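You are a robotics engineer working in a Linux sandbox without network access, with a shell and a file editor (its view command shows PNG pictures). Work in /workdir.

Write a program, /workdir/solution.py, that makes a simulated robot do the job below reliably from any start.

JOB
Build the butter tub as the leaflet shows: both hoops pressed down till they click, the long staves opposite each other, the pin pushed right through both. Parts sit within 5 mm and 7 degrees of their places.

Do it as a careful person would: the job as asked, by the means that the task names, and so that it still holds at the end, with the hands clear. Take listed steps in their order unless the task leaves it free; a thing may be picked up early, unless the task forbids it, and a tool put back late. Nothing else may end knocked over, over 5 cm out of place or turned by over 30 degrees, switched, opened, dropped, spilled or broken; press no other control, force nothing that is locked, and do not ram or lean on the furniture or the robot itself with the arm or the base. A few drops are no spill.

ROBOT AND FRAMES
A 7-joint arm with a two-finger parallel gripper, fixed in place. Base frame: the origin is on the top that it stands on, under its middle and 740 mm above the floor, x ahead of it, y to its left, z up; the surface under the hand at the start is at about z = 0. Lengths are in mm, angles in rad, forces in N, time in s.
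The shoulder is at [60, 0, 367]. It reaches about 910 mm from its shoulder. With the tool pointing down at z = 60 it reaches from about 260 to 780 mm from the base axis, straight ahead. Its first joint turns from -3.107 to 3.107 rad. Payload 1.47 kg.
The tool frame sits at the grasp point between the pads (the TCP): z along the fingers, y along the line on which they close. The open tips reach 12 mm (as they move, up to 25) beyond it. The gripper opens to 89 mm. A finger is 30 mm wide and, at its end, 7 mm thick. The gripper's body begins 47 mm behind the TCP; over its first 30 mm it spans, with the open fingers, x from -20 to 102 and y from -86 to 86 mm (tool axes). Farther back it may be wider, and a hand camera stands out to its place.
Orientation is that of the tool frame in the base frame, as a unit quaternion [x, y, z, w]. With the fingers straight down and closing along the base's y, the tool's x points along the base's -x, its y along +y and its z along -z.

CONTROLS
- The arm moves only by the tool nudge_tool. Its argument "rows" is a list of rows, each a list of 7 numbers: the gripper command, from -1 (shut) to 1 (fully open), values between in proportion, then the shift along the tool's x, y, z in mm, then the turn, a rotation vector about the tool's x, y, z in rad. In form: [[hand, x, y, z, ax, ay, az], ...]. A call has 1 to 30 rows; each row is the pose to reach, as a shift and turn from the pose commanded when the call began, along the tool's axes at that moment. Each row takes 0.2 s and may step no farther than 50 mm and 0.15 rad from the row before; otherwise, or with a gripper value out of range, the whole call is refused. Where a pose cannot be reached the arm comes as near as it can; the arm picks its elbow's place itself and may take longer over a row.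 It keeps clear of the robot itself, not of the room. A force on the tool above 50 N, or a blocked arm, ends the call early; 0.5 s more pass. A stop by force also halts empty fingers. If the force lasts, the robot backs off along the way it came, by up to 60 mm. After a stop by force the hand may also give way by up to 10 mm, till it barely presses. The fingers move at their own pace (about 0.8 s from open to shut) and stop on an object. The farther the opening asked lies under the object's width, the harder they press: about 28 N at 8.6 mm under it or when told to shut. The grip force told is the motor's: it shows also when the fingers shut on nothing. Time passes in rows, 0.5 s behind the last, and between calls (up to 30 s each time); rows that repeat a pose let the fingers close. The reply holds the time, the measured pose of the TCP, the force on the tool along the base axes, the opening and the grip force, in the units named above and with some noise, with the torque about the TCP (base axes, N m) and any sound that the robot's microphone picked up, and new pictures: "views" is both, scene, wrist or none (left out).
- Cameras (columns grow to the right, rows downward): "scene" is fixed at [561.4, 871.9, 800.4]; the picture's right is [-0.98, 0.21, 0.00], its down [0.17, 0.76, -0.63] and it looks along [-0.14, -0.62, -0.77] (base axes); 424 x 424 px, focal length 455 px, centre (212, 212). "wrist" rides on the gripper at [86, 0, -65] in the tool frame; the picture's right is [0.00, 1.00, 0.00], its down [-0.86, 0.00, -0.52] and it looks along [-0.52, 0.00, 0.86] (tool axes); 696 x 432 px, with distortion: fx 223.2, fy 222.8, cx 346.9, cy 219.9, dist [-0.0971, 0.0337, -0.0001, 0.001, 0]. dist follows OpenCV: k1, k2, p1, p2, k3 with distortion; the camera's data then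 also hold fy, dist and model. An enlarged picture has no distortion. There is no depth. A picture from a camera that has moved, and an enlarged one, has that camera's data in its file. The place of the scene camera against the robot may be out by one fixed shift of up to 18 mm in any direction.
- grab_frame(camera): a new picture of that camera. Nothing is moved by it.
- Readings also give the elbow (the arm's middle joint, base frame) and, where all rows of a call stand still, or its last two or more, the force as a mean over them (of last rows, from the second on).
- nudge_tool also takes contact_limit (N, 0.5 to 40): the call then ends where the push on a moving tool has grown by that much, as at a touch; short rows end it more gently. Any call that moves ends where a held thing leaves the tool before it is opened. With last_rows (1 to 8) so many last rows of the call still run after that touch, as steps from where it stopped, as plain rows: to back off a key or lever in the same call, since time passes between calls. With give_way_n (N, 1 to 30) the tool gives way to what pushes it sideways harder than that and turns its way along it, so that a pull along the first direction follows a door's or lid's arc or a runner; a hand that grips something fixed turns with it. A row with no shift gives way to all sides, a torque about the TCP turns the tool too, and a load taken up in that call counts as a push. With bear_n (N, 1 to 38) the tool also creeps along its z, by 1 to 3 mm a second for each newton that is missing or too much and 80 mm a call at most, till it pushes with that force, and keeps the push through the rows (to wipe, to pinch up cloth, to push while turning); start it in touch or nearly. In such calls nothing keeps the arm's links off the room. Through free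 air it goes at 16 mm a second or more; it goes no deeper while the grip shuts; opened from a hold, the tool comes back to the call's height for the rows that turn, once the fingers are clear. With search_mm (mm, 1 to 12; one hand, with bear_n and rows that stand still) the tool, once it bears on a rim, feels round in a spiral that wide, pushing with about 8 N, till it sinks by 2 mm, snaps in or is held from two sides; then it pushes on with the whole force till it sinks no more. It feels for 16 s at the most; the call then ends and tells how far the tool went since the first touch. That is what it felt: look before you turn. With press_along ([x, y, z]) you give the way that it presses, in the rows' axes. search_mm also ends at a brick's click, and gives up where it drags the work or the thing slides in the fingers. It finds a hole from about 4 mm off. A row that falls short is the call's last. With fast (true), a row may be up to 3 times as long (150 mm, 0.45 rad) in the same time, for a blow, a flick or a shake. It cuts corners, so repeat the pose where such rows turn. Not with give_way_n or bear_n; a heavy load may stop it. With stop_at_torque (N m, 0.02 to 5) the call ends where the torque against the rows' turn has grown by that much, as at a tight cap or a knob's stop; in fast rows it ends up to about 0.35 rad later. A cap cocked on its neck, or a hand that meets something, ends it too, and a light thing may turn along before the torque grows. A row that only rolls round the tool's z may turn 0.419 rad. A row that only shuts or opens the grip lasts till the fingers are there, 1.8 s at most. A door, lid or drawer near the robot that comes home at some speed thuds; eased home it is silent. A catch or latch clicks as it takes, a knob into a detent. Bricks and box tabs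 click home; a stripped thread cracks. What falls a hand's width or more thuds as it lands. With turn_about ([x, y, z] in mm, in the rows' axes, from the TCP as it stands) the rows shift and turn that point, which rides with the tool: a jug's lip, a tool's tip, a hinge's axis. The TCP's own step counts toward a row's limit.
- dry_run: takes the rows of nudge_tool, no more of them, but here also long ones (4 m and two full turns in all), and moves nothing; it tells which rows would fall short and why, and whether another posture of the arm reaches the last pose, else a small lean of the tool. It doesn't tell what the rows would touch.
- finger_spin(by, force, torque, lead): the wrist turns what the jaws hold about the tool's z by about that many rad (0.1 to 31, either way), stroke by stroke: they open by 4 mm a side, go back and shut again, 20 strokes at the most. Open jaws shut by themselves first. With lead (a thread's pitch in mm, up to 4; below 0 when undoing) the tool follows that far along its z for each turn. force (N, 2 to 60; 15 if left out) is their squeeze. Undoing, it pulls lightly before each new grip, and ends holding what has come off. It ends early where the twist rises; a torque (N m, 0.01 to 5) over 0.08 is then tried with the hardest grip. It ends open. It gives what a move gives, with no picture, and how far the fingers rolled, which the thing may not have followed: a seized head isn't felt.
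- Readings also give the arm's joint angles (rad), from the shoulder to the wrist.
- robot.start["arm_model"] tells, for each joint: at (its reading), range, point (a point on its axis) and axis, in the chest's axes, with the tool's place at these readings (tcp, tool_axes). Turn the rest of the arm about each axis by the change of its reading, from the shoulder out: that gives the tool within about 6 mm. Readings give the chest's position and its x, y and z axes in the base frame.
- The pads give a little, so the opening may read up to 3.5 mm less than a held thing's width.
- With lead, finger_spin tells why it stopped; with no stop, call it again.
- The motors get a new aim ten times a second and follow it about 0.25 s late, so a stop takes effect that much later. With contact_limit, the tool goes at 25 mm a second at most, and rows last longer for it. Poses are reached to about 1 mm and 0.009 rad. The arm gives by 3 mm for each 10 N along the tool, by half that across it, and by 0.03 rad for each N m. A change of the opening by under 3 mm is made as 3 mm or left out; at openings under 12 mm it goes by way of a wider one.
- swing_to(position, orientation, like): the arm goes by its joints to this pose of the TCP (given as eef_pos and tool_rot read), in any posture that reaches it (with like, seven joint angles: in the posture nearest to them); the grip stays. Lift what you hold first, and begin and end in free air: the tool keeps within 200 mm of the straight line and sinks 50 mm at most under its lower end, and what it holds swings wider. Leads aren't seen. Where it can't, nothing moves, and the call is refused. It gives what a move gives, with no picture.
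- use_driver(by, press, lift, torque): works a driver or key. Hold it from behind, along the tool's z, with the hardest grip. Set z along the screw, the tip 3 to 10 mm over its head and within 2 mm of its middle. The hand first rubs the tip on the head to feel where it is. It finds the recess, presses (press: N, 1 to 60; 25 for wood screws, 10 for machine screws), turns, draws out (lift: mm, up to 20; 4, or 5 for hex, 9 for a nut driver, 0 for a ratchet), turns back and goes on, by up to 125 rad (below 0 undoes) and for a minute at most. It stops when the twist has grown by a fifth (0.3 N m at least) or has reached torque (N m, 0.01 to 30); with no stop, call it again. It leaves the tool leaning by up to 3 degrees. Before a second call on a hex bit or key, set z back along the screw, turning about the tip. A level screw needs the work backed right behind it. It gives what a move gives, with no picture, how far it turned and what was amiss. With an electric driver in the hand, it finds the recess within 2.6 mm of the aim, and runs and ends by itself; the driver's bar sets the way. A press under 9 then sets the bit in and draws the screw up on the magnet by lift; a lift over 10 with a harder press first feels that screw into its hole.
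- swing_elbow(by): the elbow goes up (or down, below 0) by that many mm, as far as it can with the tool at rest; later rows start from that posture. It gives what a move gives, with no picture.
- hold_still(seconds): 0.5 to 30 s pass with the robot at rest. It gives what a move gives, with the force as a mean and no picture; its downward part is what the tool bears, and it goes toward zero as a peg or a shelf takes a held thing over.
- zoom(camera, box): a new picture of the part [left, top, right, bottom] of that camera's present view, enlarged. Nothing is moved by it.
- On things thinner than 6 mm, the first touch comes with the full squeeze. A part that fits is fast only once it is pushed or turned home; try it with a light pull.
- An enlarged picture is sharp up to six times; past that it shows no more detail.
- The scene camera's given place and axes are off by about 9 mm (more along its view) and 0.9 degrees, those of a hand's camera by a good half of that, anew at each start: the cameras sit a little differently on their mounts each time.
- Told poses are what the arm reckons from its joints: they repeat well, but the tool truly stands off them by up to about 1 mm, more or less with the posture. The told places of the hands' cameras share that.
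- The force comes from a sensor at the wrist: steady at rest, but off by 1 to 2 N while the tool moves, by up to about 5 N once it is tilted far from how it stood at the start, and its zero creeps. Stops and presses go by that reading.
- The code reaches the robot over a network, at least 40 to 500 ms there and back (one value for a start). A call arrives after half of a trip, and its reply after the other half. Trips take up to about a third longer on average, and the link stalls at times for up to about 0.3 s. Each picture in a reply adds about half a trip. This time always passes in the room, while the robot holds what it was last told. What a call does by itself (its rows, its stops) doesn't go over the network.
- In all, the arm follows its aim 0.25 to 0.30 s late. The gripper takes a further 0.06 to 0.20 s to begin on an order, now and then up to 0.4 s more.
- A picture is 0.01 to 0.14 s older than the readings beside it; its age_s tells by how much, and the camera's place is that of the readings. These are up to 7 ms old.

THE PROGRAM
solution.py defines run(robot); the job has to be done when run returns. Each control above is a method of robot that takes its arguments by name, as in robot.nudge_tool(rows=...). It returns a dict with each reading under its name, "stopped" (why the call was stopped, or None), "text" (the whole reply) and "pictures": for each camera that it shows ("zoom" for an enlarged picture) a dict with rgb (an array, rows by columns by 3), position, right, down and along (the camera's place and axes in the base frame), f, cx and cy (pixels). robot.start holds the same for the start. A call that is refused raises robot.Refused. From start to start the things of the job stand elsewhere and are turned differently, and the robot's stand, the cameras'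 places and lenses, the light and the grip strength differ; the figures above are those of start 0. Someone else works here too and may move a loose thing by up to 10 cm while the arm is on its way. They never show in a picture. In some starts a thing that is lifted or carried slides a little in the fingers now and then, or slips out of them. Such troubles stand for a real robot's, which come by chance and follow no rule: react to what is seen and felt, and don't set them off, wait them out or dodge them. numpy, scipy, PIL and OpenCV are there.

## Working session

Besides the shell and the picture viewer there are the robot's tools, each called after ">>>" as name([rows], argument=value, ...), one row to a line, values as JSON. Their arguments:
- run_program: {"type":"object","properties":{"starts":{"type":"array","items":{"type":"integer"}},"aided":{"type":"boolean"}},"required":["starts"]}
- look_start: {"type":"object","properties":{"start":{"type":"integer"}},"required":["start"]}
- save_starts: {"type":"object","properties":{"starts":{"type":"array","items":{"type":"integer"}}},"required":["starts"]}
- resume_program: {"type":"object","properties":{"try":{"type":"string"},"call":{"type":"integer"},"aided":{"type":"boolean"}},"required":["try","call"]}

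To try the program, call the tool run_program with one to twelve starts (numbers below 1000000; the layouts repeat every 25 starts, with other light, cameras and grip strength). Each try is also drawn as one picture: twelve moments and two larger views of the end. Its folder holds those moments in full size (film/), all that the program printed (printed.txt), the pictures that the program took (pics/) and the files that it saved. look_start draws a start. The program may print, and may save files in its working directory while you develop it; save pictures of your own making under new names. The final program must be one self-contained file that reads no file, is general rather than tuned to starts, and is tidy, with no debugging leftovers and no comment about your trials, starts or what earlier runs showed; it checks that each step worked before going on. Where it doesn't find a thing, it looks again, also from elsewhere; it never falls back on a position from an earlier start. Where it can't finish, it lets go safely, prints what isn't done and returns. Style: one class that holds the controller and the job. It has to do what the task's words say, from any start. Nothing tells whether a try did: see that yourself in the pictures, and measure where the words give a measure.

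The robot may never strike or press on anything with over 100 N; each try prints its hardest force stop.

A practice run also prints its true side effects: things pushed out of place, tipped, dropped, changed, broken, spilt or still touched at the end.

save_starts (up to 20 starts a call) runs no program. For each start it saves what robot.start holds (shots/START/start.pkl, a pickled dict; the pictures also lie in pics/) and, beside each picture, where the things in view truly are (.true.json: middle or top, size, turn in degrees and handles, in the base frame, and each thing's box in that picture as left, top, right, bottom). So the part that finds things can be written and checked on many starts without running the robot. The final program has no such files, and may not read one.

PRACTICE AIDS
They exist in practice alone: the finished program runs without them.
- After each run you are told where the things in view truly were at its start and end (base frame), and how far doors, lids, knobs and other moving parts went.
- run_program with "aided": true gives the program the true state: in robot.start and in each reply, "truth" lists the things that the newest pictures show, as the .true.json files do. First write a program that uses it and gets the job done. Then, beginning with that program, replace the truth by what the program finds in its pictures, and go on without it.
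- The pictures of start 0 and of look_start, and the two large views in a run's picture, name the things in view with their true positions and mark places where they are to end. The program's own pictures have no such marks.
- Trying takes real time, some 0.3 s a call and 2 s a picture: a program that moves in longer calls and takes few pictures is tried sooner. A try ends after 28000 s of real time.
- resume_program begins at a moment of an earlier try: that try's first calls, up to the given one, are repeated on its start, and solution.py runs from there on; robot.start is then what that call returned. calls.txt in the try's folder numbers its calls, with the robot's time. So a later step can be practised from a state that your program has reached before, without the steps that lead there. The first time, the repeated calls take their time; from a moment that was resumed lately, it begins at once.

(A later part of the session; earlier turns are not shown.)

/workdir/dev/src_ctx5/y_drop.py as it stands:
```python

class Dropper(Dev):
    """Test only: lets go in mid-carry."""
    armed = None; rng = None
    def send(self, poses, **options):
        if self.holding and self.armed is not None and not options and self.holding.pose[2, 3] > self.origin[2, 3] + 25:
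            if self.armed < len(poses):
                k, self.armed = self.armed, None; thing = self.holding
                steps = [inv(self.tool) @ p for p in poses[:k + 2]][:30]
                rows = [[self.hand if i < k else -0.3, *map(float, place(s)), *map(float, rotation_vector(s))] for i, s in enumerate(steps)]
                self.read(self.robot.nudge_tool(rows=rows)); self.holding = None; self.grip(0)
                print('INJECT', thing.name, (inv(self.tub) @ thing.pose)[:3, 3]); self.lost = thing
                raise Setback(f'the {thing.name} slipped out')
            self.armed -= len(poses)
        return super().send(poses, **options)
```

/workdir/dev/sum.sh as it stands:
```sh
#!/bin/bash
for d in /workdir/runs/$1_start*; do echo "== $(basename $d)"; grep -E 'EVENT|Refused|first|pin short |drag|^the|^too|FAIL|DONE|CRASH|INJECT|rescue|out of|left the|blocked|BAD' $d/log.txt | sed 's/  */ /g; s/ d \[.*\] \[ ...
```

```bash
cd /workdir; cat dev/src/f_job.py
```

```text
    # ------------------------------------------------------------ handling

    def take(self, thing, grasp, opening, width=None):
        """Grips the thing at a tool pose given in its own frame, looking at it on the way down."""
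        def target(back):
            return within_reach(thing.pose @ grasp) @ shift(z=-back)
        clear = 33 - thing.outline(inv(grasp))[:, 2].min()
        self.grip(opening)
        self.travel(target(clear + 55))
        self.track(thing)
        self.move(target(clear))
        self.track(thing)
        self.settle(target(clear))
        if self.touch(target(0), step=8) and norm(place(self.tool) - place(target(0))) > 3:
            raise Setback(f"the fingers met something on the way to the {thing.name}")
        self.grip(0)
        if self.opening < 4 or width and abs(self.opening - width) > 2:
            raise Setback(f"the fingers did not close on the {thing.name}")
        # The pads square the thing up; only its place and pitch between them are its own.
        change = inv(self.tool) @ thing.pose @ grasp
        self.held = shift(change[0, 3], 0, change[2, 3]) @ turn(y=rotation_vector(change)[1]) @ inv(grasp)
        self.holding, self.slid, thing.last_seen = thing, False, None

    def roomy(self, options, opening):
        """The options, with those made dearer whose first pose leans or takes the hand near other things."""
        poses = [poses[0] for _, poses, _ in options]
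        return [(option[0] + crowding + 0.5 * self.by_leaflet(pose) + 100 * lean(pose) ** 2, *option[1:])
                for option, pose, crowding in zip(options, poses, self.crowding(poses, opening))]

    def aim(self, goal):
        """The tool pose that puts the held thing at the goal."""
        return goal @ inv(self.held)

    def lift(self, by):
        self.move(raised(self.tool, 26), step=8)
        out = way(bearing(self.holding.pose))
        clear = next(d for d in range(0, 400, 5) if plate_gap(self.holding.outline() * (1, 1, 0) + d * out).min() > 12)
        if clear:
            self.move(shift(*clear * out) @ self.tool, step=15)
        self.move(raised(self.tool, by - 26))
        self.check_hold()

    def carry(self, tool, height):
        """Takes the held thing over to this pose of the tool, with its underside at the height on the way."""
        self.travel(tool, height + self.tool[2, 3] - self.holding.outline()[:, 2].min())
        self.check_hold()

    def lower(self, goal, force=4.0, beyond=3.0):
        """Sets the held thing down; gives how far above the goal it came to rest."""
        self.touch(self.aim(raised(goal, -beyond)), force)
        return self.holding.pose[2, 3] - goal[2, 3]

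    def release(self, goal, margin=10.0, rise=70.0):
        thing, self.holding = self.holding, None
        thing.pose = goal
        self.grip(self.opening + margin)
        self.withdraw(rise)

    def put_down(self, goal):
        """Carries the held thing to a free place, turns it there as the goal asks and lets it go."""
        thing = self.holding
        size = norm(thing.outline(self.held), axis=1).max()
        self.travel(at_height(straightened(self.aim(goal)), size + 30), 185 + self.tool[2, 3] - thing.outline()[:, 2].min())
        self.move(self.aim(raised(goal, 45)))
        self.move(self.aim(raised(goal, 12 if self.see_hold() else 40)))
        self.lower(goal, 2.5, 25)
        self.release(goal, 14)

    def set_aside(self):
        """Puts the held thing on the table, about the way up that it hangs."""
        thing = self.holding
        self.move(raised(self.tool, 12), step=6)
        self.move(raised(straightened(self.tool), 40))
        self.see_hold()
        hanging = max(thing.attitudes, key=lambda attitude: attitude[2, :3] @ thing.pose[2, :3])
        if hanging[2, :3] @ thing.pose[2, :3] < 0.85:
            hanging = turn(z=-heading(self.tool)) @ thing.pose
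        spot = self.free_spot(thing)
        goals = [spot @ turn(z=a) @ thing.on_table(hanging) for a in (0, np.pi)]
        self.put_down(min(goals, key=lambda goal: self.strain(self.aim(goal), self.wrist())))

    # ------------------------------------------------------------ hoops

    def set_hoop(self, hoop):
        self.find(hoop)
        options = []
        for a in np.radians(np.arange(0, 360, 30)):
            for roll in (QUARTER, -QUARTER):
                grasp = shift(hoop.wall, 0, hoop.height + (9 if hoop is self.wide else 15)) @ turn(z=roll) @ DOWN
                pose = hoop.pose @ turn(z=heading(self.tub) + a - heading(hoop.pose))
                for b in (0, -0.8, 0.8):
                    goal = self.tub @ turn(z=QUARTER + b) @ shift(z=hoop.seat)
                    cost = 10 * abs(wrap(a - 1)) + 5 * abs(b) + 30 * max(0, -(inv(self.tub) @ goal @ grasp)[0, 0])
                    options.append((cost, [pose @ grasp, goal @ grasp], (pose, grasp, goal)))
        hoop.pose, grasp, goal = self.choose(self.roomy(options, 36))
        self.take(hoop, grasp, 36, 6.1)
        self.held = inv(grasp)
        self.lift(90)
        top = 30 if hoop is self.wide else 154
        self.carry(self.aim(at_height(goal, top + 35)), 200)
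        goal = self.sight_tub() @ goal
        self.settle(self.aim(at_height(goal, top + 6)), place(self.held))
        proud = self.lower(goal, beyond=1.0 if hoop is self.wide else -9)
        self.note('hoop proud', proud)
        if proud > (3 if hoop is self.wide else 15):
            self.move(self.aim(at_height(goal, top + 20)), step=10)
            raise Setback(f"the {hoop.name} caught on the way down")
        self.release(goal, 8)
        self.inspect(hoop, (2, 2, 1, 0.01, 0.01, 0))
        self.placed.append(hoop)

    def click_wide(self):
        """The pin, laid across the hoop, brings the fingertips' push to both its sides."""
        across = shift(15, 0, self.wide.seat + self.wide.height + 4)
        goal = self.fetch_pin(-15, [self.tub @ turn(z=a) @ across for a in (0.5, -0.5, 1.2)])
        self.carry(self.aim(raised(goal, 35)), 117)
        self.lay_pin(goal)
        self.grip(0)
        middle = self.pin.pose @ shift((inv(self.pin.pose) @ self.tub)[0, 3])
        self.settle(moved_to(straightened(self.tool), place(middle) + 31.5 * UP))
        if not self.press():
            raise Setback("the wide hoop did not click")
        self.pin.pose, self.wide.pose = raised(self.pin.pose, -1.4), at_height(self.wide.pose, 12)
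        self.clicked.append(self.wide)

    def click_narrow(self):
        """One finger presses on the near rim, the other on the pin, whose head lies on the far rim."""
        across = shift(0.8, 0, 121.3) @ turn(y=-0.021)
        goal = self.fetch_pin(0, [self.tub @ turn(z=a * QUARTER) @ across for a in (1, 0.5, 1.5, -0.5)])
        self.carry(self.aim(raised(goal, 65)), 178)
        goal = self.sight_tub() @ goal
        bar = goal @ inv(across)
        self.lay_pin(goal)
        self.note('pin on narrow', (inv(bar) @ self.pin.pose)[:3, 3])
        if not -1.7 < (inv(bar) @ self.pin.pose)[0, 3] < 3.5:
            raise Setback("the pin does not lie well across the hoop")
        options = []
        for side in (1, -1):
            finger = bar @ turn(z=0.366 * side) @ shift(-69.1, 0, 114.4) @ turn(z=-0.106 * side)
            for roll in (QUARTER, -QUARTER):
                pose = finger @ turn(y=-np.radians(7.3)) @ shift(47.9, 0, 12) @ turn(z=roll) @ DOWN
                options.append((0, [pose], (pose, -finger[:3, 1])))
        pose, axis = self.choose(options)
        self.travel(raised(pose, 55), 200)
        self.grip(89)
        self.move(raised(pose, 12))
        self.settle(raised(pose, 4), (0, 0, 12))
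        if not self.press(axis):
            raise Setback("the narrow hoop did not click")
        self.narrow.pose = at_height(self.narrow.pose, 93.5)
        self.clicked.append(self.narrow)

    # ------------------------------------------------------------ staves

    def top_grasps(self, stave):
        point = shift(0, 0, 94) if stave.height == 100 else shift(-1.5, 0, 125)
        return [point @ turn(z=roll) @ DOWN for roll in (QUARTER, -QUARTER)]

    def is_ready(self, stave):
        """Whether the stave stands so that it can be taken by its top."""
        return stave.pose[2, 2] > 0.85 and self.crowding([stave.pose @ grasp for grasp in self.top_grasps(stave)], 27).min() < 20

    def fill_ring(self):
        """Sets the next stave. One that has fallen is stood up first, as soon as there is room to take it."""
        seated = self.seated()
        spare = [stave for stave in self.staves if stave not in seated.values()]
        ready = [stave for stave in spare if self.is_ready(stave)]
        seats = [(length, seat) for k, (length, seat) in enumerate(SEATS)
                 if k not in seated and any(stave.height == length for stave in ready)]
        for stave in spare:
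            if stave not in ready:
                on_tub = gap(stave.pose @ shift(z=stave.height / 2), self.tub) < 130
                if on_tub or not seats or min(grasp[0] for grasp in self.side_grasps(stave)) < 45:
                    return self.stand_up(stave)
        length, seat = seats[0]
        self.set_stave([stave for stave in ready if stave.height == length], self.tub @ seat)

    def side_grasps(self, stave):
        """Ways to take a stave from its side: (cost, grasp, opening, the stave's attitude with that side up)."""
        grasps = []
        for around in np.arange(12) * np.pi / 6:
            lying = stave.on_table(turn(y=-QUARTER) @ turn(z=around))
            if (stave.pose @ inv(lying))[2, 2] > 0 or abs(stave.pose[2, 2]) > 0.7:
                end, side, top = stave.outline(lying).max(0)
                opening, options = 2 * side + 14, []
                for along in (25, 55, stave.height - 25):
                    for pitch in (0, -0.3, 0.3, -0.7, 0.7, -1.2, 1.2):
                        tips = shift(end - along, 0, max(0, top - 25) + 15 * abs(np.sin(pitch)))
                        for roll in (0, np.pi):
                            grasp = inv(lying) @ tips @ turn(y=pitch) @ shift(z=22) @ turn(z=roll) @ DOWN
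                            cost = 60 * abs(np.sin(2 * around)) + 30 * abs(np.sin(around)) + 0.2 * abs(along - 55)
                            options.append((cost, [stave.pose @ grasp], grasp))
                grasps += [(cost, grasp, opening, lying) for cost, _, grasp in self.roomy(options, opening)]
        return grasps

    def stand_up(self, stave):
        """Stands a fallen stave on the table or, where the hand cannot take it for that, lays it there first."""
        self.find(stave)
        spot, options = self.free_spot(stave), []
        for cost, grasp, opening, lying in sorted(self.side_grasps(stave), key=lambda grasp: grasp[0])[:60]:
            for more, goal in ((150, spot @ lying), (0, spot @ stave.on_table(turn(y=QUARTER) @ lying))):
                if lean(goal @ grasp) < 1.3 and (more or abs(lying[2, 0]) > 0.99 and grasp[2, 3] > 50):
                    cramped = self.crowding([raised(goal @ grasp, 1)], opening)[0] + 20 * lean(goal @ grasp)
                    options.append((cost + more + cramped, [stave.pose @ grasp, goal @ grasp], (grasp, opening, goal)))
        grasp, opening, goal = self.choose(options)
        self.note('rescue', np.degrees([lean(stave.pose @ grasp), lean(goal @ grasp)]), place(grasp), opening, 'upright', goal[2, 2])
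        self.take(stave, grasp, opening)
        self.lift(60)
        self.put_down(goal)
        stave.lose()
        self.find(stave)

    def set_stave(self, staves, goal):
        outward = np.sign(radius(goal) - radius(self.tub)) if staves[0].height == 138 else 1
        stave, grasp = self.choose([(-0.1 * outward * radius(stave.pose), [stave.pose @ grasp, goal @ grasp], (stave, grasp))
                                    for stave in staves for grasp in self.top_grasps(stave)])
        self.take(stave, grasp, 27, 13.0 if stave.height == 100 else 10.0)
        self.lift(135)
        self.carry(self.aim(goal @ shift(12, 0, 165)), 185)
        if self.touch(self.aim(goal @ shift(12, 0, 36)), step=10):
            raise Setback("the stave met something on the way down")
        goal = self.sight_tub() @ goal
        self.check_hold()
        self.settle(self.aim(goal @ shift(5, 0, 32)), place(self.held))
        self.settle(self.aim(goal @ shift(-0.5, 0, 29)), place(self.held))
        proud = self.lower(goal, 5, 4)
        if proud > 1.5:
            self.note('first', proud, self.reply['wrist_force'])
            self.check_hold()
            proud = self.lower(goal, 10, 5)
        self.note('stave proud', proud, self.reply['wrist_force'])
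        if proud > 12:
            raise Setback("the stave caught on the way down")
        self.release(goal, 11, 215 - self.tool[2, 3])
        self.inspect(stave)
        if stave not in self.seated().values():
            raise Setback("the stave does not stand well in its place")

    # ------------------------------------------------------------ lid

    def draw_lid_nearer(self):
        """Slides a distant lid in under the fingertips, which rest on its top beside the cleats."""
        start = min((self.lid.pose @ shift(x, 0, 41) for x in (36, -36)), key=radius) @ turn(z=QUARTER) @ DOWN
        if abs(wrap(heading(start) - bearing(start))) > QUARTER:
            start = start @ turn(z=np.pi)
        self.choose([(0, [start], None)])
        self.grip(0)
        self.travel(within_reach(raised(start, 50)))
        self.track(self.lid)
        self.touch(raised(within_reach(start), -6), 3)
        pull = way(bearing(start)) * (680 - radius(self.lid.pose))
        self.line(shift(*pull) @ self.tool, 6, bear_n=7, press_along=(-self.tool[2, :3]).tolist())
        self.note('drag', self.reply['wrist_force'])
        self.move(raised(self.tool, 60))
        self.lid.pose = shift(*pull) @ self.lid.pose
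        self.find(self.lid)

    def set_lid(self):
        self.find(self.lid)
        if radius(self.lid.pose) > 705:
            self.draw_lid_nearer()
        options = []
        for roll in (QUARTER, -QUARTER):
            grasp = shift(z=44) @ turn(z=roll) @ DOWN
            for goal in (self.tub @ shift(z=110), self.tub @ shift(z=110) @ turn(z=np.pi)):
                options.append((0, [self.lid.pose @ grasp, goal @ grasp], (grasp, goal)))
        grasp, goal = self.choose(self.roomy(options, 36))
        self.take(self.lid, grasp, 36, 13.9)
        self.lift(70)
        self.carry(self.aim(raised(goal, 75)), 194)
        goal = self.sight_tub() @ goal
        self.settle(self.aim(raised(goal, 48)), place(self.held))
        proud = self.lower(goal)
        self.note('lid proud', proud)
        if proud > 3:
            raise Setback("the lid caught on the way down")
        self.release(goal, 16)
        self.inspect(self.lid)
        self.placed.append(self.lid)

    # ------------------------------------------------------------ pin

    def pin_options(self, alongs, goals, reaches=(0,)):
        """Ways to take the pin at one of these places along it, as deep as there is room, and bring it to a goal."""
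        options = []
        for along in alongs:
            lowest = min((pose @ shift(along))[2, 3] for pose in (self.pin.pose, *goals))
            point = shift(along, 0, max(8 if along > 70 else 12, 26 - lowest))
            for k, roll in enumerate((0,) if along > 70 else (0, np.pi)):
                grasp = point @ turn(z=roll) @ DOWN
                options += [(8 * rank + 3 * k + 0.3 * abs(along - alongs[0]),
                             [self.pin.pose @ grasp] + [goal @ shift(out) @ grasp for out in reaches], (grasp, goal))
                            for rank, goal in enumerate(goals)]
        return options

    def take_pin(self, options):
        grasp, goal = self.choose(options)
        self.take(self.pin, grasp, 32, 16.3 if grasp[0, 3] > 70 else 7.1)
        self.lift(50 if self.pin.pose[2, 0] ** 2 < 0.05 else 130)
        return goal

    def park_pin(self):
        """Lays the pin on its rest or, if no one posture of the arm suits both that and the tub, on the table."""
        self.find(self.pin)
        rest_is_handy = min(radius(self.tub), radius(self.rest.pose)) > 290 or radius(self.rest.pose) < 525
        if rest_is_handy:
            ends = sorted((self.rest.pose @ turn(z=a) for a in (0, np.pi)), key=lambda end: -end[:3, 0] @ self.tub[:3, 0])
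            goals = [end @ PIN_ON_REST for end in ends]
        else:
            goals = [self.free_spot(self.pin) @ PIN_ON_TABLE]
        goal = self.take_pin(self.roomy(self.pin_options((0, 80, -78), goals), 32))
        self.carry(self.aim(raised(goal, 50)), 178 if self.seated() else 117)
        if rest_is_handy:
            on_rest = inv(self.rest.pose) @ goal
            self.track(self.rest)
            goal = self.rest.pose @ on_rest
        self.lay_pin(goal)

    def lay_pin(self, goal):
        self.settle(self.aim(raised(goal, 15)))
        self.lower(goal, 2, 8)
        self.release(goal, 12, 60)
        self.inspect(self.pin, (3, 3, 0, 0, 0, 0.03))

    def fetch_pin(self, along, *plan):
        """Takes the pin for the plan, by way of a better place if it fell or no one posture suits both ends."""
        self.find(self.pin)
        if self.pin.last_seen is not None or self.easiest(self.pin_options([along], *plan))[0] > 70:
            self.park_pin()
            self.find(self.pin)
        return self.take_pin(self.pin_options([along], *plan))

    def pin_line(self):
        """Where the pin belongs, from the holes of the long staves as they stand."""
        ears = sorted((stave for stave in self.staves if stave.height == 138), key=lambda ear: (inv(self.tub) @ ear.pose)[0, 3])
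        if gap(self.tool, self.tub) > 90:
            self.look_over(self.tub, 240)
        view, holes = self.look(assembly(self.lid, *ears)), []
        for ear in ears:
            pose, share = locate([view], ear, ear.pose, (1, 2, 0, 0.005, 0.005, 0.02))
            self.note('ear', ear, pose, share)
            holes.append(at_height(pose if share > 0.4 else ear.pose, 16) @ shift(z=HOLE_HEIGHT))
        left, right = map(place, holes)
        return shift(*(left + right) / 2) @ turn(z=np.arctan2(*(right - left)[1::-1])) @ shift(0.5)

    def set_pin(self):
        goal = self.fetch_pin(82, [self.pin_line()], (0, 175))
        self.carry(self.aim(goal @ shift(178)), 182)
        if self.slid:
            raise Setback("the pin has slid too far to be aimed")
        tip = apply(self.held, np.array([-94.5, 0, 0]))
        self.settle(self.aim(goal @ shift(166)), tip)
        for out in (135, 50, 0):
            if self.touch(self.aim(goal @ shift(out)), 4):
                break
        short = (inv(goal) @ self.pin.pose)[0, 3]
        self.note('pin short', short, self.reply['wrist_force'])
        if short > 4:
            self.move(self.aim(goal @ shift(178)), step=10)
            raise Setback("the pin caught on the way in")
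        self.release(goal, 14)
        self.inspect(self.pin)
        self.placed.append(self.pin)

    # ------------------------------------------------------------ the job

    def recover(self):
        """Empties the hand, gets clear and sees how things stand now."""
        if self.holding:
            self.set_aside()
        else:
            self.grip(max(self.opening + 12 * (self.hand < -0.99), 20))
            self.withdraw(50)
        self.move(at_height(self.tool, max(self.tool[2, 3], min(220, self.ceiling(self.tool)))))
        self.grip(89)
        stocked = self.stocked_stand()
        if len(stocked.members) > 1 and not self.review(stocked):
            self.find_stand(stocked.pose)
        if self.seated() and self.narrow not in self.placed:
            self.review(assembly(self.bottom, *self.seated().values()))
        settled = [*self.seated().values(), *self.stocked_stand().members]
        for thing in sorted(self.parts, key=lambda part: -part.high[2]):
            if thing.pose is None or thing in self.staves and thing not in settled and self.narrow not in self.placed:
                self.find(thing)
        for thing in [thing for thing in self.placed if thing not in self.clicked]:
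            was = thing.pose
            self.placed.remove(thing)
            self.find(thing)
            if norm(place(thing.pose) - place(was)) < 5 and thing.pose[2, 2] > 0.996:
                self.placed.append(thing)

    def steps_left(self):
        """What is still to be done, in the leaflet's order."""
        pin_in_way = self.pin.pose is not None and norm((self.pin.outline() - place(self.tub))[:, :2], axis=1).min() < 100
        steps = [("set the wide hoop", self.wide not in self.placed, lambda: self.set_hoop(self.wide)),
                 ("press the wide hoop home", self.wide not in self.clicked, self.click_wide),
                 ("take the pin off the wide hoop", pin_in_way and self.narrow not in self.placed, self.park_pin),
                 ("set the staves", len(self.seated()) < 8 and self.narrow not in self.placed, self.fill_ring),
                 ("set the narrow hoop", self.narrow not in self.placed, lambda: self.set_hoop(self.narrow)),
                 ("press the narrow hoop home", self.narrow not in self.clicked, self.click_narrow),
                 ("take the pin off the narrow hoop", pin_in_way and self.lid not in self.placed, self.park_pin),
                 ("set the lid", self.lid not in self.placed, self.set_lid),
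                 ("push the pin through", self.pin not in self.placed, self.set_pin)]
        return [(words, step) for words, open_, step in steps if open_]

    def build(self):
        self.survey()
        setbacks = 0
        for _ in range(60):
            if not self.steps_left():
                return
            try:
                if setbacks:
                    self.recover()
                self.steps_left()[0][1]()
                setbacks = 0
            except (Setback, self.robot.Refused) as setback:
                print(setback)
                setbacks += 1
                if setbacks > 5:
                    break
        raise DeadEnd("too many tries went wrong")
```

```bash
cd /workdir; cat dev/src/z_dev.py dev/src/y_drop.py dev/src/z_staves.py dev/src/z_all.py; cat dev/ed.py; cat dev/lab2.py; dev/sum.sh 057 200
```

```text
import pickle, traceback, builtins, time
np.set_printoptions(precision=1, suppress=True, linewidth=170)
LINES = []
def print(*a): LINES.append(' '.join(map(str, a)))
class Dev(TubBuilder):
    def __init__(self, robot):
        self.log = []; self.truth = []; self.calls = 0
        super().__init__(robot)
    def true_of(self, thing, pose):
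        ts = sorted([t for t in self.truth if t['name'] == thing.name], key=lambda t: norm((t['centre'] - apply(pose, (thing.low + thing.high) / 2))[:2]))
        if not ts: return ''
        t = ts[0]; mid = np.array([-1.0, 0, thing.height / 2]) if thing.name.endswith('stave') else np.array([0, 0, 0 if thing is self.pin else getattr(thing, 'height', 24) / 2])
        e = pose[:3, :3].T @ (apply(pose, mid) - t['centre'])
        return f"err {e} tilt {np.degrees(np.arccos(min(1, pose[2, 2]))):.0f}/{t['tilt']}" + (' BAD' if norm(e) > 3 else '')
    def note(self, *a):
        if a[0] == 'look':
            view, reply, thing = a[1:]; self.truth = reply.get('truth', []); p = dict(reply['pictures']['zoom'])
            p['rgb'] = cv2.imencode('.png', p['rgb'])[1]
            self.log.append(dict(name=thing and thing.name, index=self.parts.index(thing) if thing in self.parts else None, pic=p, truth=self.truth, tool=self.tool, opening=self.opening, mount=self.mount,
                poses=[p.pose for p in self.parts], held=self.held if self.holding else None, tub=self.tub, joints=self.joints, kind=traceback.extract_stack()[-3].name, clock=self.reply['clock']))
            return
        if len(a) > 2 and isinstance(a[1], Part):
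            thing, pose = a[1:3]; d = inv(thing.pose if thing.pose is not None else self.tub) @ pose
            a = (a[0], thing.name, 'd', place(d), np.degrees(rotation_vector(d)), *[round(float(x), 2) for x in a[3:]], self.true_of(thing, pose))
        print(f'  [{len(self.log) - 1} t{self.reply["clock"]:.0f}]', *[round(float(x), 2) if isinstance(x, float) else x for x in a])
    def read(self, reply):
        super().read(reply)
        for l in reply['text'].split('\n'):
            if l.startswith(('heard', 'out of')) or l.startswith('stopped') and 'as was asked' not in l: print('   !!', l.split('; the comm')[0].replace('approached as far as the arm can', '')[:150], place(self.tool), self.joints, self.opening)
    def recover(self):
        print('RECOVER at', (inv(self.tub) @ self.tool)[:3, 3]); super().recover()
    def set_wrist(self, f):
        super().set_wrist(f); print('  wrist', f, self.joints)
    def see_hold(self):
        was, s0, self.slid = self.held, self.slid, False; ok = super().see_hold()
        if self.slid: d = self.held @ inv(was); print('EVENT slide', self.holding.name, place(d), np.degrees(rotation_vector(d))[1].round())
        self.slid |= s0; return ok
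def run(robot):
    b = Dev(robot)
    try: b.build(); print('DONE', b.reply['clock'])
    except (Setback, DeadEnd) as e:
        print('FAILED', e); b.look(); print('TRUTH', [(t['name'], (inv(b.tub) @ shift(*t['centre']))[:3, 3].round().tolist(), t['tilt']) for t in robot.grab_frame(camera='scene').get('truth', []) + b.truth] if b.tub is not None else '')
    except Exception: print('CRASH', traceback.format_exc())
    pickle.dump(dict(start={k: v for k, v in robot.start.items()}, log=b.log), open('log.pkl', 'wb'))
    open('log.txt', 'w').write('\n'.join(LINES) + '\n'); builtins.print([l[:60] for l in LINES if l.startswith(('FAIL', 'DONE', 'CRASH'))])

class Dropper(Dev):
    """Test only: lets go in mid-carry."""
    armed = None; takes = 0; PLAN = None
    def take(self, thing, *a):
        super().take(thing, *a); self.z0 = self.tool[2, 3]
        if self.takes == 0: self.rng = np.random.default_rng(int(abs(self.tool[0, 3]) * 10) + int(self.lens['f'] * 100)); self.plan = self.PLAN(); print('PLAN', self.plan)
        self.armed = int(self.rng.integers(2, 24 if thing is not self.pin else 14)) if self.takes in self.plan else None
        self.takes += 1
    def send(self, poses, **options):
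        if self.holding and self.armed is not None and not options and self.tool[2, 3] > self.z0 + 20:
            if self.armed < len(poses):
                k, self.armed = self.armed, None; thing = self.holding
                steps = [inv(self.tool) @ p for p in poses[:k + 2]][:30]
                rows = [[self.hand if i < k else (self.opening + 16) / 44.4 - 1, *map(float, place(s)), *map(float, rotation_vector(s))] for i, s in enumerate(steps)]
                self.read(self.robot.nudge_tool(rows=rows)); self.holding = None; self.grip(0)
                print('INJECT', thing.name, (inv(self.tub) @ thing.pose)[:3, 3]); thing.lose()
                raise Setback(f'the {thing.name} slipped out')
            self.armed -= len(poses)
        return super().send(poses, **options)
class Staves(Dropper):
    def PLAN(self): return [int(self.rng.integers(1, 3)), int(self.rng.integers(4, 7)), int(self.rng.integers(8, 11))]
    def click_wide(self): self.clicked.append(self.wide)
    def steps_left(self): return [s for s in super().steps_left() if 'wide' in s[0] or 'staves' in s[0]]
Dev = Staves
class All(Dropper):
    def PLAN(self): return sorted(int(k) for k in self.rng.choice(19, 3, replace=False))
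Dev = All
def edit(f,*pairs):
    f='/workdir/dev/src/'+f; s=open(f).read()
    for p in pairs:
        if len(p)==2:
            a,b=p; assert s.count(a)==1,(s.count(a),a); s=s.replace(a,b)
        else:
            a,e,b=p; i=s.index(a); j=s.index(e,i) if e else len(s); s=s[:i]+b+s[j:]
    open(f,'w').write(s)
from lab import *
def parts2():
    return parts()+[make_rest()]
def view2(e,P=None):
    p=dict(e['pic']); p['rgb']=cv2.imdecode(p['rgb'],1)
    v=View(p,e['tool'],e['mount']); v.rgb=p['rgb']; v.obstacles=[(make_fingers(e['opening']),e['tool'])]
    if P:
        for q,pose in zip(P,e['poses']): q.pose=pose
        v.obstacles+=[(q,q.pose) for q in P if q.pose is not None]
    return v
== 057_start301
INJECT long stave [58.9 0.5 44.8]|the long stave slipped out|EVENT slide short stave [-0.8 -0.3 6.9] -0.0|INJECT short stave [ -1.6 -64.2 49.7]|the short stave slipped out| [105 t707] rescue [17.5 17.2] [16.9 0. 18.5] 64.42 upright 0.0|EVENT slide short stave [-1.8 -0.3 0.6] 1.0| [116 t781] rescue [17. 72.8] [16.9 0. 61.5] 64.42 upright 1.0|INJECT short stave [470.7 58.4 42. ]|the short stave slipped out| [132 t900] still short stave 0.49 err [-3. -0.1 -0.1] tilt 5/0 BAD| [139 t940] rescue [17.2 72.8] [16.9 0. 61.5] 64.42 upright 1.0| [141 t957] track short stave 0.06 err [ 1.2 51.1 51.3] tilt 90/90 BAD|the short stave is no longer where it was| [148 t1000] still short stave 0.03 err [ 1.2 52.4 68.1] tilt 90/90 BAD| [155 t1039] rescue [17.1 72.8] [16.9 0. 61.5] 64.42 upright 1.0|the fingers met something on the way to the short stave| [165 t1118] rescue [17.1 72.8] [16.9 0. 61.5] 64.42 upright 1.0|the fingers met something on the way to the short stave| [175 t1191] rescue [17.1 72.8] [16.9 0. 81.5] 64.42 upright 1.0|the fingers met something on the way to the short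 stave| [185 t1261] rescue [17.1 72.8] [16.9 0. 61.5] 64.42 upright 1.0|the fingers met something on the way to the short stave|FAILED too many tries went wrong|
== 057_start309
INJECT long stave [-59.7 -0.5 44.4]|the long stave slipped out|FAILED the long stave is nowhere to be seen|
== 057_start324
INJECT long stave [ 72.7 -1.1 184.9]|the long stave slipped out| [54 t300] rescue [20.9 72.8] [16.9 0. 61.5] 64.42 upright 1.0|EVENT slide long stave [-0.1 -0.1 0.5] -0.0|INJECT short stave [-164.2 -4.4 185. ]|the short stave slipped out| [94 t580] rescue [17.2 72.8] [16.9 0. 61.5] 64.42 upright 1.0|the fingers met something on the way to the short stave| [104 t641] rescue [17.2 72.8] [16.9 0. 81.5] 64.42 upright 1.0|the fingers met something on the way to the short stave| [114 t693] rescue [17.2 72.8] [16.9 0. 81.5] 64.42 upright 1.0|the fingers met something on the way to the short stave| [124 t753] rescue [17.2 72.8] [16.9 0. 61.5] 64.42 upright 1.0|the fingers met something on the way to the short stave| [134 t808] rescue [17.2 72.8] [16.9 0. 81.5] 64.42 upright 1.0|the fingers met something on the way to the short stave|FAILED too many tries went wrong|
```

```bash
cd /workdir; sed -n '/INJECT short stave \[-164/,$p' runs/057_start324/log.txt | cut -c1-220 | head -70; ls runs/057_start324 runs/057_start324/film
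```

```text
INJECT short stave [-164.2   -4.4  185. ]
the short stave slipped out
RECOVER at [-163.9   -6.   279. ]
  [81 t514] choose 17.14 1
  [84 t524] review short stave d [ 0.2 -0.1  0. ] [0.2 0.  0.2] 0.67 err [-0.4  0.5  1.4] tilt 0/0
  [84 t524] review short stave d [-0.7  0.3 -0.3] [0.2 0.5 0.2] 0.69 err [-1.2 -0.2  1.6] tilt 0/0
  [84 t524] review short stave d [-0.6  0.5 -1. ] [0.3 0.5 0.6] 0.74 err [-0.5  0.2  1. ] tilt 0/0
  [84 t524] review short stave d [-0.1  0.7 -0.8] [0.5 0.3 0.1] 0.7 err [0.2 0.3 1. ] tilt 0/0
  [84 t524] review short stave d [ 1.3  0.8 -0.3] [ 0.6 -0.6  0.3] 0.74 err [-0.7  1.   1.3] tilt 1/0
  [84 t524] choose 12.57 0
  wrist 0 [ 0.1 -0.3  0.   2.3  0.   1.1  1.6]
  [87 t550] review long stave d [-0.6  0.2  0.2] [-0.  -0.   0.1] 0.71 err [-1.   0.5  1.4] tilt 0/0
  [87 t550] review long stave d [0.4 1.2 1.8] [-0.1 -0.2  0.1] 0.73 err [ 0.3 -0.1  1.5] tilt 0/0
  [87 t550] choose 0.72 0
  [90 t562] hunt short stave 0.75
  [90 t562] choose 0.06 0
  [93 t580] closer short stave 0.82
  [93 t580] fallen short stave d [-149.    24.3    8.7] [-83.9 -57.7 -82.8] 0.82 err [ 0.7  0.3 -0.1] tilt 90/90
  [94 t580] still short stave d [ 0.   0.  -0.4] [-0.  0. -0.] 0.75 err [ 0.7  0.3 -0.5] tilt 90/90
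  [94 t580] spot [  40. -220.] 9.12 467.66
  [94 t580] choose 62.71 0
  [94 t580] rescue [17.2 72.8] [16.9  0.  61.5] 64.42 upright 1.0
  [95 t595] track short stave d [0.  0.4 0.1] [ 0. -0.  0.] 0.77 err [ 0.7  0.7 -0.4] tilt 90/90
  [96 t597] track short stave d [-0.  -0.1 -0.4] [-0.3  0.  -0. ] 0.78 err [ 0.7  0.8 -0.7] tilt 90/90
the fingers met something on the way to the short stave
RECOVER at [-126.    83.7   33.6]
  [96 t608] choose 5.98 0
  [99 t618] review short stave d [ 0.5 -0.5 -0.6] [-0.2 -0.1 -0.1] 0.65 err [0.  0.1 0.8] tilt 0/0
  [99 t618] review short stave d [ 0.3 -0.4 -1. ] [-0.3  0.3 -0.1] 0.72 err [-0.6 -0.3  0.6] tilt 0/0
  [99 t618] review short stave d [ 0.6 -0.4 -0.2] [-0.1  0.  -0.2] 0.71 err [ 0.2 -0.1  0.7] tilt 0/0
  [99 t618] review short stave d [ 0.1 -0.5 -0.2] [-0.2  0.3  0.1] 0.73 err [0.7 0.  0.8] tilt 0/0
  [99 t618] review short stave d [-0.  -1.2 -0.5] [-0.6  0.4 -0.3] 0.69 err [-0.4  0.2  0.8] tilt 0/0
  [99 t618] choose 0.65 0
  [102 t634] review long stave d [ 0.2 -0.  -0.3] [-0.1 -0.   0. ] 0.66 err [-0.8  0.6  1.1] tilt 0/0
  [102 t634] review long stave d [-0.5  0.3 -0.2] [0.1 0.1 0.2] 0.62 err [-0.   0.2  1.3] tilt 0/0
  [102 t634] choose 2.06 0
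  [103 t641] still short stave d [-0.  -0.7  0.7] [ 0.3 -0.   0. ] 0.76 err [ 0.7 -0.1 -0.1] tilt 90/90
  [104 t641] still short stave d [-0.  -0.1 -0.2] [ 0.1 -0.   0. ] 0.75 err [ 0.7 -0.3 -0.3] tilt 90/90
  [104 t641] spot [  40. -220.] 9.12 467.66
  [104 t641] choose 51.58 0
  [104 t641] rescue [17.2 72.8] [16.9  0.  81.5] 64.42 upright 1.0
  [105 t652] track short stave d [0.  0.7 1.4] [-0.  0. -0.] 0.77 err [0.7 0.5 1.2] tilt 90/90
  [106 t653] track short stave d [ 0.   0.1 -0. ] [ 0. -0.  0.] 0.78 err [0.7 0.6 1.2] tilt 90/90
the fingers met something on the way to the short stave
RECOVER at [-118.5  103.7   32.5]
  [106 t663] choose 6.56 0
  [109 t673] review short stave d [0.1 1.1 0. ] [ 0.5 -0.   0.3] 0.66 err [0.1 0.8 0.9] tilt 1/0
  [109 t673] review short stave d [0.6 0.2 0.3] [-0.1 -0.4  0.2] 0.74 err [-0.4 -0.1  0.9] tilt 0/0
  [109 t673] review short stave d [-0.   0.2  0.1] [0.  0.  0.1] 0.75 err [0.1 0.1 0.8] tilt 0/0
  [109 t673] review short stave d [ 0.   0.9 -0. ] [ 0.5 -0.   0.2] 0.77 err [0.7 0.4 0.8] tilt 0/0
  [109 t673] review short stave d [ 0.4 -0.2 -0.1] [-0.1 -0.2  0.3] 0.74 err [-0.1  0.1  0.8] tilt 0/0
  [109 t673] choose 0.57 0
  [112 t687] review long stave d [0.  0.1 0.2] [ 0.1 -0.  -0. ] 0.69 err [-0.8  0.6  1.3] tilt 0/0
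  [112 t687] review long stave d [ 0.5 -0.2  0.1] [ 0.  -0.1 -0.4] 0.73 err [ 0.3 -0.   1.5] tilt 0/0
  [112 t687] choose 0.74 0
  [113 t693] still short stave d [ 0.   0.2 -1.4] [ 0. -0.  0.] 0.69 err [ 0.7  0.8 -0.2] tilt 90/90
  [114 t693] still short stave d [-0.  -0.1 -0.1] [-0.1  0.  -0. ] 0.69 err [ 0.7  0.7 -0.4] tilt 90/90
  [114 t693] spot [  40. -220.] 9.12 467.66
  [114 t693] choose 63.54 0
  [114 t693] rescue [17.2 72.8] [16.9  0.  81.5] 64.42 upright 1.0
  [115 t710] track short stave d [-0.  -0.1  1.5] [ 0. -0.  0.] 0.77 err [0.7 0.6 1.2] tilt 90/90
  [116 t711] track short stave d [-0.  -0.5  0.1] [ 0. -0.  0.] 0.76 err [0.7 0.  1.3] tilt 90/90
the fingers met something on the way to the short stave
RECOVER at [-120.   104.4   32.3]
  [116 t723] choose 6.56 0
  [119 t733] review short stave d [-0.1 -0.3 -0. ] [-0.1  0.1 -0. ] 0.67 err [0.1 0.6 0.8] tilt 0/0
  [119 t733] review short stave d [-0.2 -0.   0.1] [ 0.   0.1 -0.1] 0.75 err [-0.5 -0.1  1. ] tilt 0/0
  [119 t733] review short stave d [-0.1  0.2  0.1] [0.1 0.1 0.2] 0.75 err [0.1 0.2 0.9] tilt 0/0
  [119 t733] review short stave d [0.  0.1 0.1] [ 0.  -0.   0.1] 0.76 err [0.7 0.5 0.9] tilt 0/0
  [119 t733] review short stave d [0.1 0.6 0.1] [ 0.3 -0.   0. ] 0.76 err [-0.1  0.4  0.9] tilt 0/0
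runs/057_start324:
calls.txt
film
film.png
log.pkl
log.txt
pics
printed.txt
solution.py

runs/057_start324/film:
00_0s.png
01_25s.png
02_74s.png
03_115s.png
04_154s.png
05_201s.png
06_279s.png
07_350s.png
08_430s.png
09_534s.png
10_750s.png
11_824s.png
```

```bash
cd /workdir; sed -n '/INJECT short stave \[470/,$p' runs/057_start301/log.txt | cut -c1-220 | head -70;  sed -n '/INJECT/,$p' runs/057_start309/log.txt | cut -c1-220 | head -70
```

```text
INJECT short stave [470.7  58.4  42. ]
the short stave slipped out
RECOVER at [455.8  68.5 104.1]
  [119 t828] choose 0.1 0
  [122 t841] review short stave d [ 0.2  1.1 -0.3] [ 0.5 -0.1  0.4] 0.64 err [ 0.   0.7 -0.9] tilt 0/0
  [122 t841] review short stave d [-0.   0.  -0.1] [-0.1  0.   0.3] 0.75 err [ 0.1  0.7 -0.7] tilt 0/0
  [122 t841] choose 0.99 0
  [125 t854] review long stave d [-0.1  0.3 -0. ] [-0.  -0.  -0.1] 0.63 err [ 0.3  1.  -0.2] tilt 0/0
  [125 t854] review long stave d [-0.1 -0.5  0.4] [ 0.1 -0.1 -0.3] 0.67 err [-0.3 -1.  -0.1] tilt 0/0
  [125 t854] review short stave d [1.6 1.3 0.5] [ 0.9 -0.8 -0.1] 0.66 err [ 1.4 -0.2 -0.1] tilt 1/0
  [125 t854] review short stave d [ 0.8 -0.8  0.2] [-0.2 -0.4 -0. ] 0.65 err [ 1.1 -1.   0. ] tilt 0/0
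  [125 t854] choose 0.14 0
  [128 t869] hunt short stave 0.69
  [128 t869] choose 0.67 0
  [131 t887] closer short stave 0.72
  [131 t887] fallen short stave d [469.5  48.3   7.7] [-32.  -85.5 -29.5] 0.72 err [-0.3 -0.1  0.5] tilt 90/90
  [131 t887] choose 1.54 0
  [132 t900] still short stave d [-8.5 -0.6 -0.8] [-0.1  0.   1.3] 0.49 err [-3.  -0.1 -0.1] tilt 5/0 BAD
  [132 t900] choose 0.54 0
  [135 t910] hunt short stave 0.53
  [135 t910] choose 0.62 0
  [138 t926] closer short stave 0.72
  [138 t926] fallen short stave d [42.6 42.1 16.1] [-0.  -0.  45.5] 0.72 err [1.1 0.2 0.1] tilt 0/0
  [138 t926] choose 2.47 0
  [139 t940] still short stave d [0.  0.5 0.4] [ 0. -0.  0.] 0.68 err [-0.3  0.3  0.9] tilt 90/90
  [139 t940] spot [440.  80.] 6.18 358.89
  [139 t940] choose 34.43 0
  [139 t940] rescue [17.2 72.8] [16.9  0.  61.5] 64.42 upright 1.0
  [140 t955] track short stave d [-0.  -0.5 -0.4] [-0.5  0.  -0. ] 0.77 err [-0.3  0.3  0.5] tilt 90/90
  [141 t957] track short stave d [  0.3  11.2 -10.7] [-1.4  0.  -0. ] 0.06 err [ 1.2 51.1 51.3] tilt 90/90 BAD
the short stave is no longer where it was
RECOVER at [416.6  94.3  54.6]
  [141 t963] choose 0.17 0
  [144 t976] review short stave d [-0.7 -1.1  0.9] [-0.2  0.2 -0.3] 0.65 err [-0.5 -0.2  0. ] tilt 1/0
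  [144 t976] review short stave d [-1.  -0.6  0.3] [-0.1  0.5 -0.1] 0.74 err [-0.5  0.2 -0.3] tilt 1/0
  [144 t976] choose 0.99 0
  [147 t989] review long stave d [-0.2  0.2 -0.2] [ 0.3  0.1 -0.1] 0.73 err [ 0.1  0.8 -0.3] tilt 0/0
  [147 t989] review long stave d [-0.1  0.  -0.2] [-0.3  0.2  0.2] 0.72 err [-0.2 -0.6 -0.3] tilt 0/0
  [147 t989] review short stave d [-0.8  1.4 -0.2] [ 1.   0.2 -0.3] 0.7 err [ 0.8  0.4 -0.3] tilt 1/0
  [147 t989] review short stave d [-0.2  1.7 -0.9] [ 1.1  0.  -0. ] 0.75 err [ 0.9  1.  -0.8] tilt 1/0
  [147 t989] review short stave d [-0.4  0.2 -0. ] [-0.2  0.1 -0.1] 0.67 err [ 0.8 -0.7 -0. ] tilt 0/0
  [147 t989] choose 1.08 0
  [148 t1000] still short stave d [ 0.1  2.3 -6.8] [ 0.6 -0.   0. ] 0.03 err [ 1.2 52.4 68.1] tilt 90/90 BAD
  [148 t1000] choose 0.73 0
  wrist 0 [-0.  -0.3  0.   2.3  0.   1.1  1.6]
  [151 t1023] hunt short stave 0.69
  [151 t1023] choose 0.73 0
  [154 t1039] closer short stave 0.79
  [154 t1039] fallen short stave d [493.5 -39.8   8. ] [-34.5 -84.7 -32.6] 0.79 err [0.1 0.2 0.5] tilt 90/90
  [155 t1039] still short stave d [ 0.   0.1 -0.2] [-0.1  0.  -0. ] 0.79 err [0.1 0.4 0.3] tilt 90/90
  [155 t1039] spot [440.  80.] 6.18 358.89
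  [155 t1039] choose 82.28 0
  [155 t1039] rescue [17.1 72.8] [16.9  0.  61.5] 64.42 upright 1.0
  [156 t1054] track short stave d [-0.  -0.6  0. ] [-0.2  0.  -0. ] 0.77 err [ 0.1 -0.1  0.3] tilt 90/90
  [157 t1056] track short stave d [0.  0.4 0.1] [-0.  0. -0.] 0.78 err [0.1 0.4 0.4] tilt 90/90
the fingers met something on the way to the short stave
RECOVER at [446.3   6.4  41.5]
  [157 t1067] choose 0.23 0
  [160 t1080] review short stave d [ 0.4 -0.2  0.4] [-0.1 -0.1  0.1] 0.63 err [-0.1 -0.3  0.4] tilt 0/0
  [160 t1080] review short stave d [ 1.1 -0.2  1. ] [-0.1 -0.6 -0.2] 0.7 err [0.1 0.  0.6] tilt 0/0
  [160 t1080] choose 1.0 0
  [163 t1093] review long stave d [-0.7 -0.2  0.4] [-0.1  0.2  0. ] 0.73 err [-0.3  0.8  0.1] tilt 0/0
  [163 t1093] review long stave d [0.2 0.5 0.3] [ 0.1 -0.  -0. ] 0.73 err [-0.  -0.3 -0. ] tilt 0/0
  [163 t1093] review short stave d [-0.3  0.7 -0.4] [0.5 0.1 0. ] 0.7 err [ 0.6  0.7 -0.7] tilt 1/0
  [163 t1093] review short stave d [-0.3 -0.5  0.7] [-0.3  0.  -0.3] 0.71 err [ 0.6  0.7 -0.1] tilt 1/0
  [163 t1093] review short stave d [-0.5  1.3 -0.1] [ 0.7  0.4 -0. ] 0.67 err [ 0.5 -0.  -0. ] tilt 0/0
  [163 t1093] choose 1.08 0
  [164 t1104] still short stave d [0.  0.3 0. ] [ 0.4 -0.   0. ] 0.76 err [0.1 0.3 0.5] tilt 90/90
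  [165 t1104] still short stave d [ 0.   0.  -0.1] [-0.  0. -0.] 0.74 err [0.1 0.4 0.4] tilt 90/90
  [165 t1104] spot [440.  80.] 6.18 358.89
INJECT long stave [-59.7  -0.5  44.4]
the long stave slipped out
RECOVER at [-58.5  -1.4 169.6]
  [52 t338] choose 12.65 0
  wrist 0 [-0.  -0.3  0.   2.3  0.   1.1  1.6]
  [55 t369] review short stave d [ 0.3 -0.7  0.4] [-0.2 -0.  -0.1] 0.58 err [ 1.  -0.5  0.4] tilt 0/0
  [55 t369] review short stave d [ 0.2 -0.3  0.3] [-0.1  0.1 -0.3] 0.62 err [0.7 0.2 0.3] tilt 0/0
  [55 t369] review short stave d [1.1 0.  0.2] [ 0.2 -0.5  0. ] 0.64 err [ 0.6 -0.2  0.2] tilt 1/0
  [55 t369] review short stave d [ 0.1 -0.1  0.5] [ 0.1 -0.  -0.1] 0.59 err [0.6 0.3 0.5] tilt 0/0
  [55 t369] review short stave d [-0.2 -0.3  0.5] [-0.1  0.2 -0.1] 0.67 err [ 0.4 -0.3  0.5] tilt 0/0
  [55 t369] review short stave d [ 0.6 -0.4  0.7] [-0.2 -0.3  0. ] 0.71 err [0.4 0.  0.7] tilt 0/0
  [55 t369] choose 3.56 0
  [58 t385] review long stave d [-0.1 -0.2 -1.1] [ 0.  -0.  -0.1] 0.65 err [-0.4 -0.1  0.5] tilt 0/0
  [58 t385] choose 8.42 0
  [61 t396] hunt long stave 0.72
  [61 t396] choose 0.06 0
  [64 t413] closer long stave 0.38
  [64 t413] choose 0.43 0
  [67 t429] hunt long stave 0.64
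  [67 t429] choose 0.07 0
  [70 t445] closer long stave 0.25
  [70 t445] choose 37.38 -1
  wrist -1 [ 1.   0.5 -1.4  1.8 -2.6 -1.3 -2.1]
  [73 t483] hunt long stave 0.18
  [73 t483] choose 12.72 0
  wrist 0 [-0.  -0.3  0.   2.3  0.   1.1  1.6]
  [76 t520] hunt long stave 0.3
  [76 t520] choose 61.22 0
  [79 t539] hunt long stave 0.14
  [79 t539] choose 1.05 0
  [82 t556] hunt long stave 0.19
  [82 t556] choose 0.61 0
  [85 t574] hunt long stave 0.31
  [85 t574] choose 0.81 0
  wrist 0 [-0.  -0.3  0.   2.3  0.   1.1  1.6]
  [88 t601] hunt long stave 0.16
  [88 t601] choose 0.53 0
  [91 t620] hunt long stave 0.26
  [91 t620] choose 2.87 0
  [94 t645] hunt long stave 0.28
  [94 t645] choose 0.82 0
  [97 t662] hunt long stave 0.36
  [97 t662] choose 34.26 0
  [100 t679] closer long stave 0.29
FAILED the long stave is nowhere to be seen
TRUTH [('long stave', [59.0, -1.0, 85.0], 0), ('short stave', [-396.0, 79.0, 58.0], 0), ('short stave', [-328.0, 61.0, 58.0], 0), ('short stave', [-261.0, 44.0, 58.0], 0), ('long stave', [-25.0, 54.0, 66.0], 70), ('short
```

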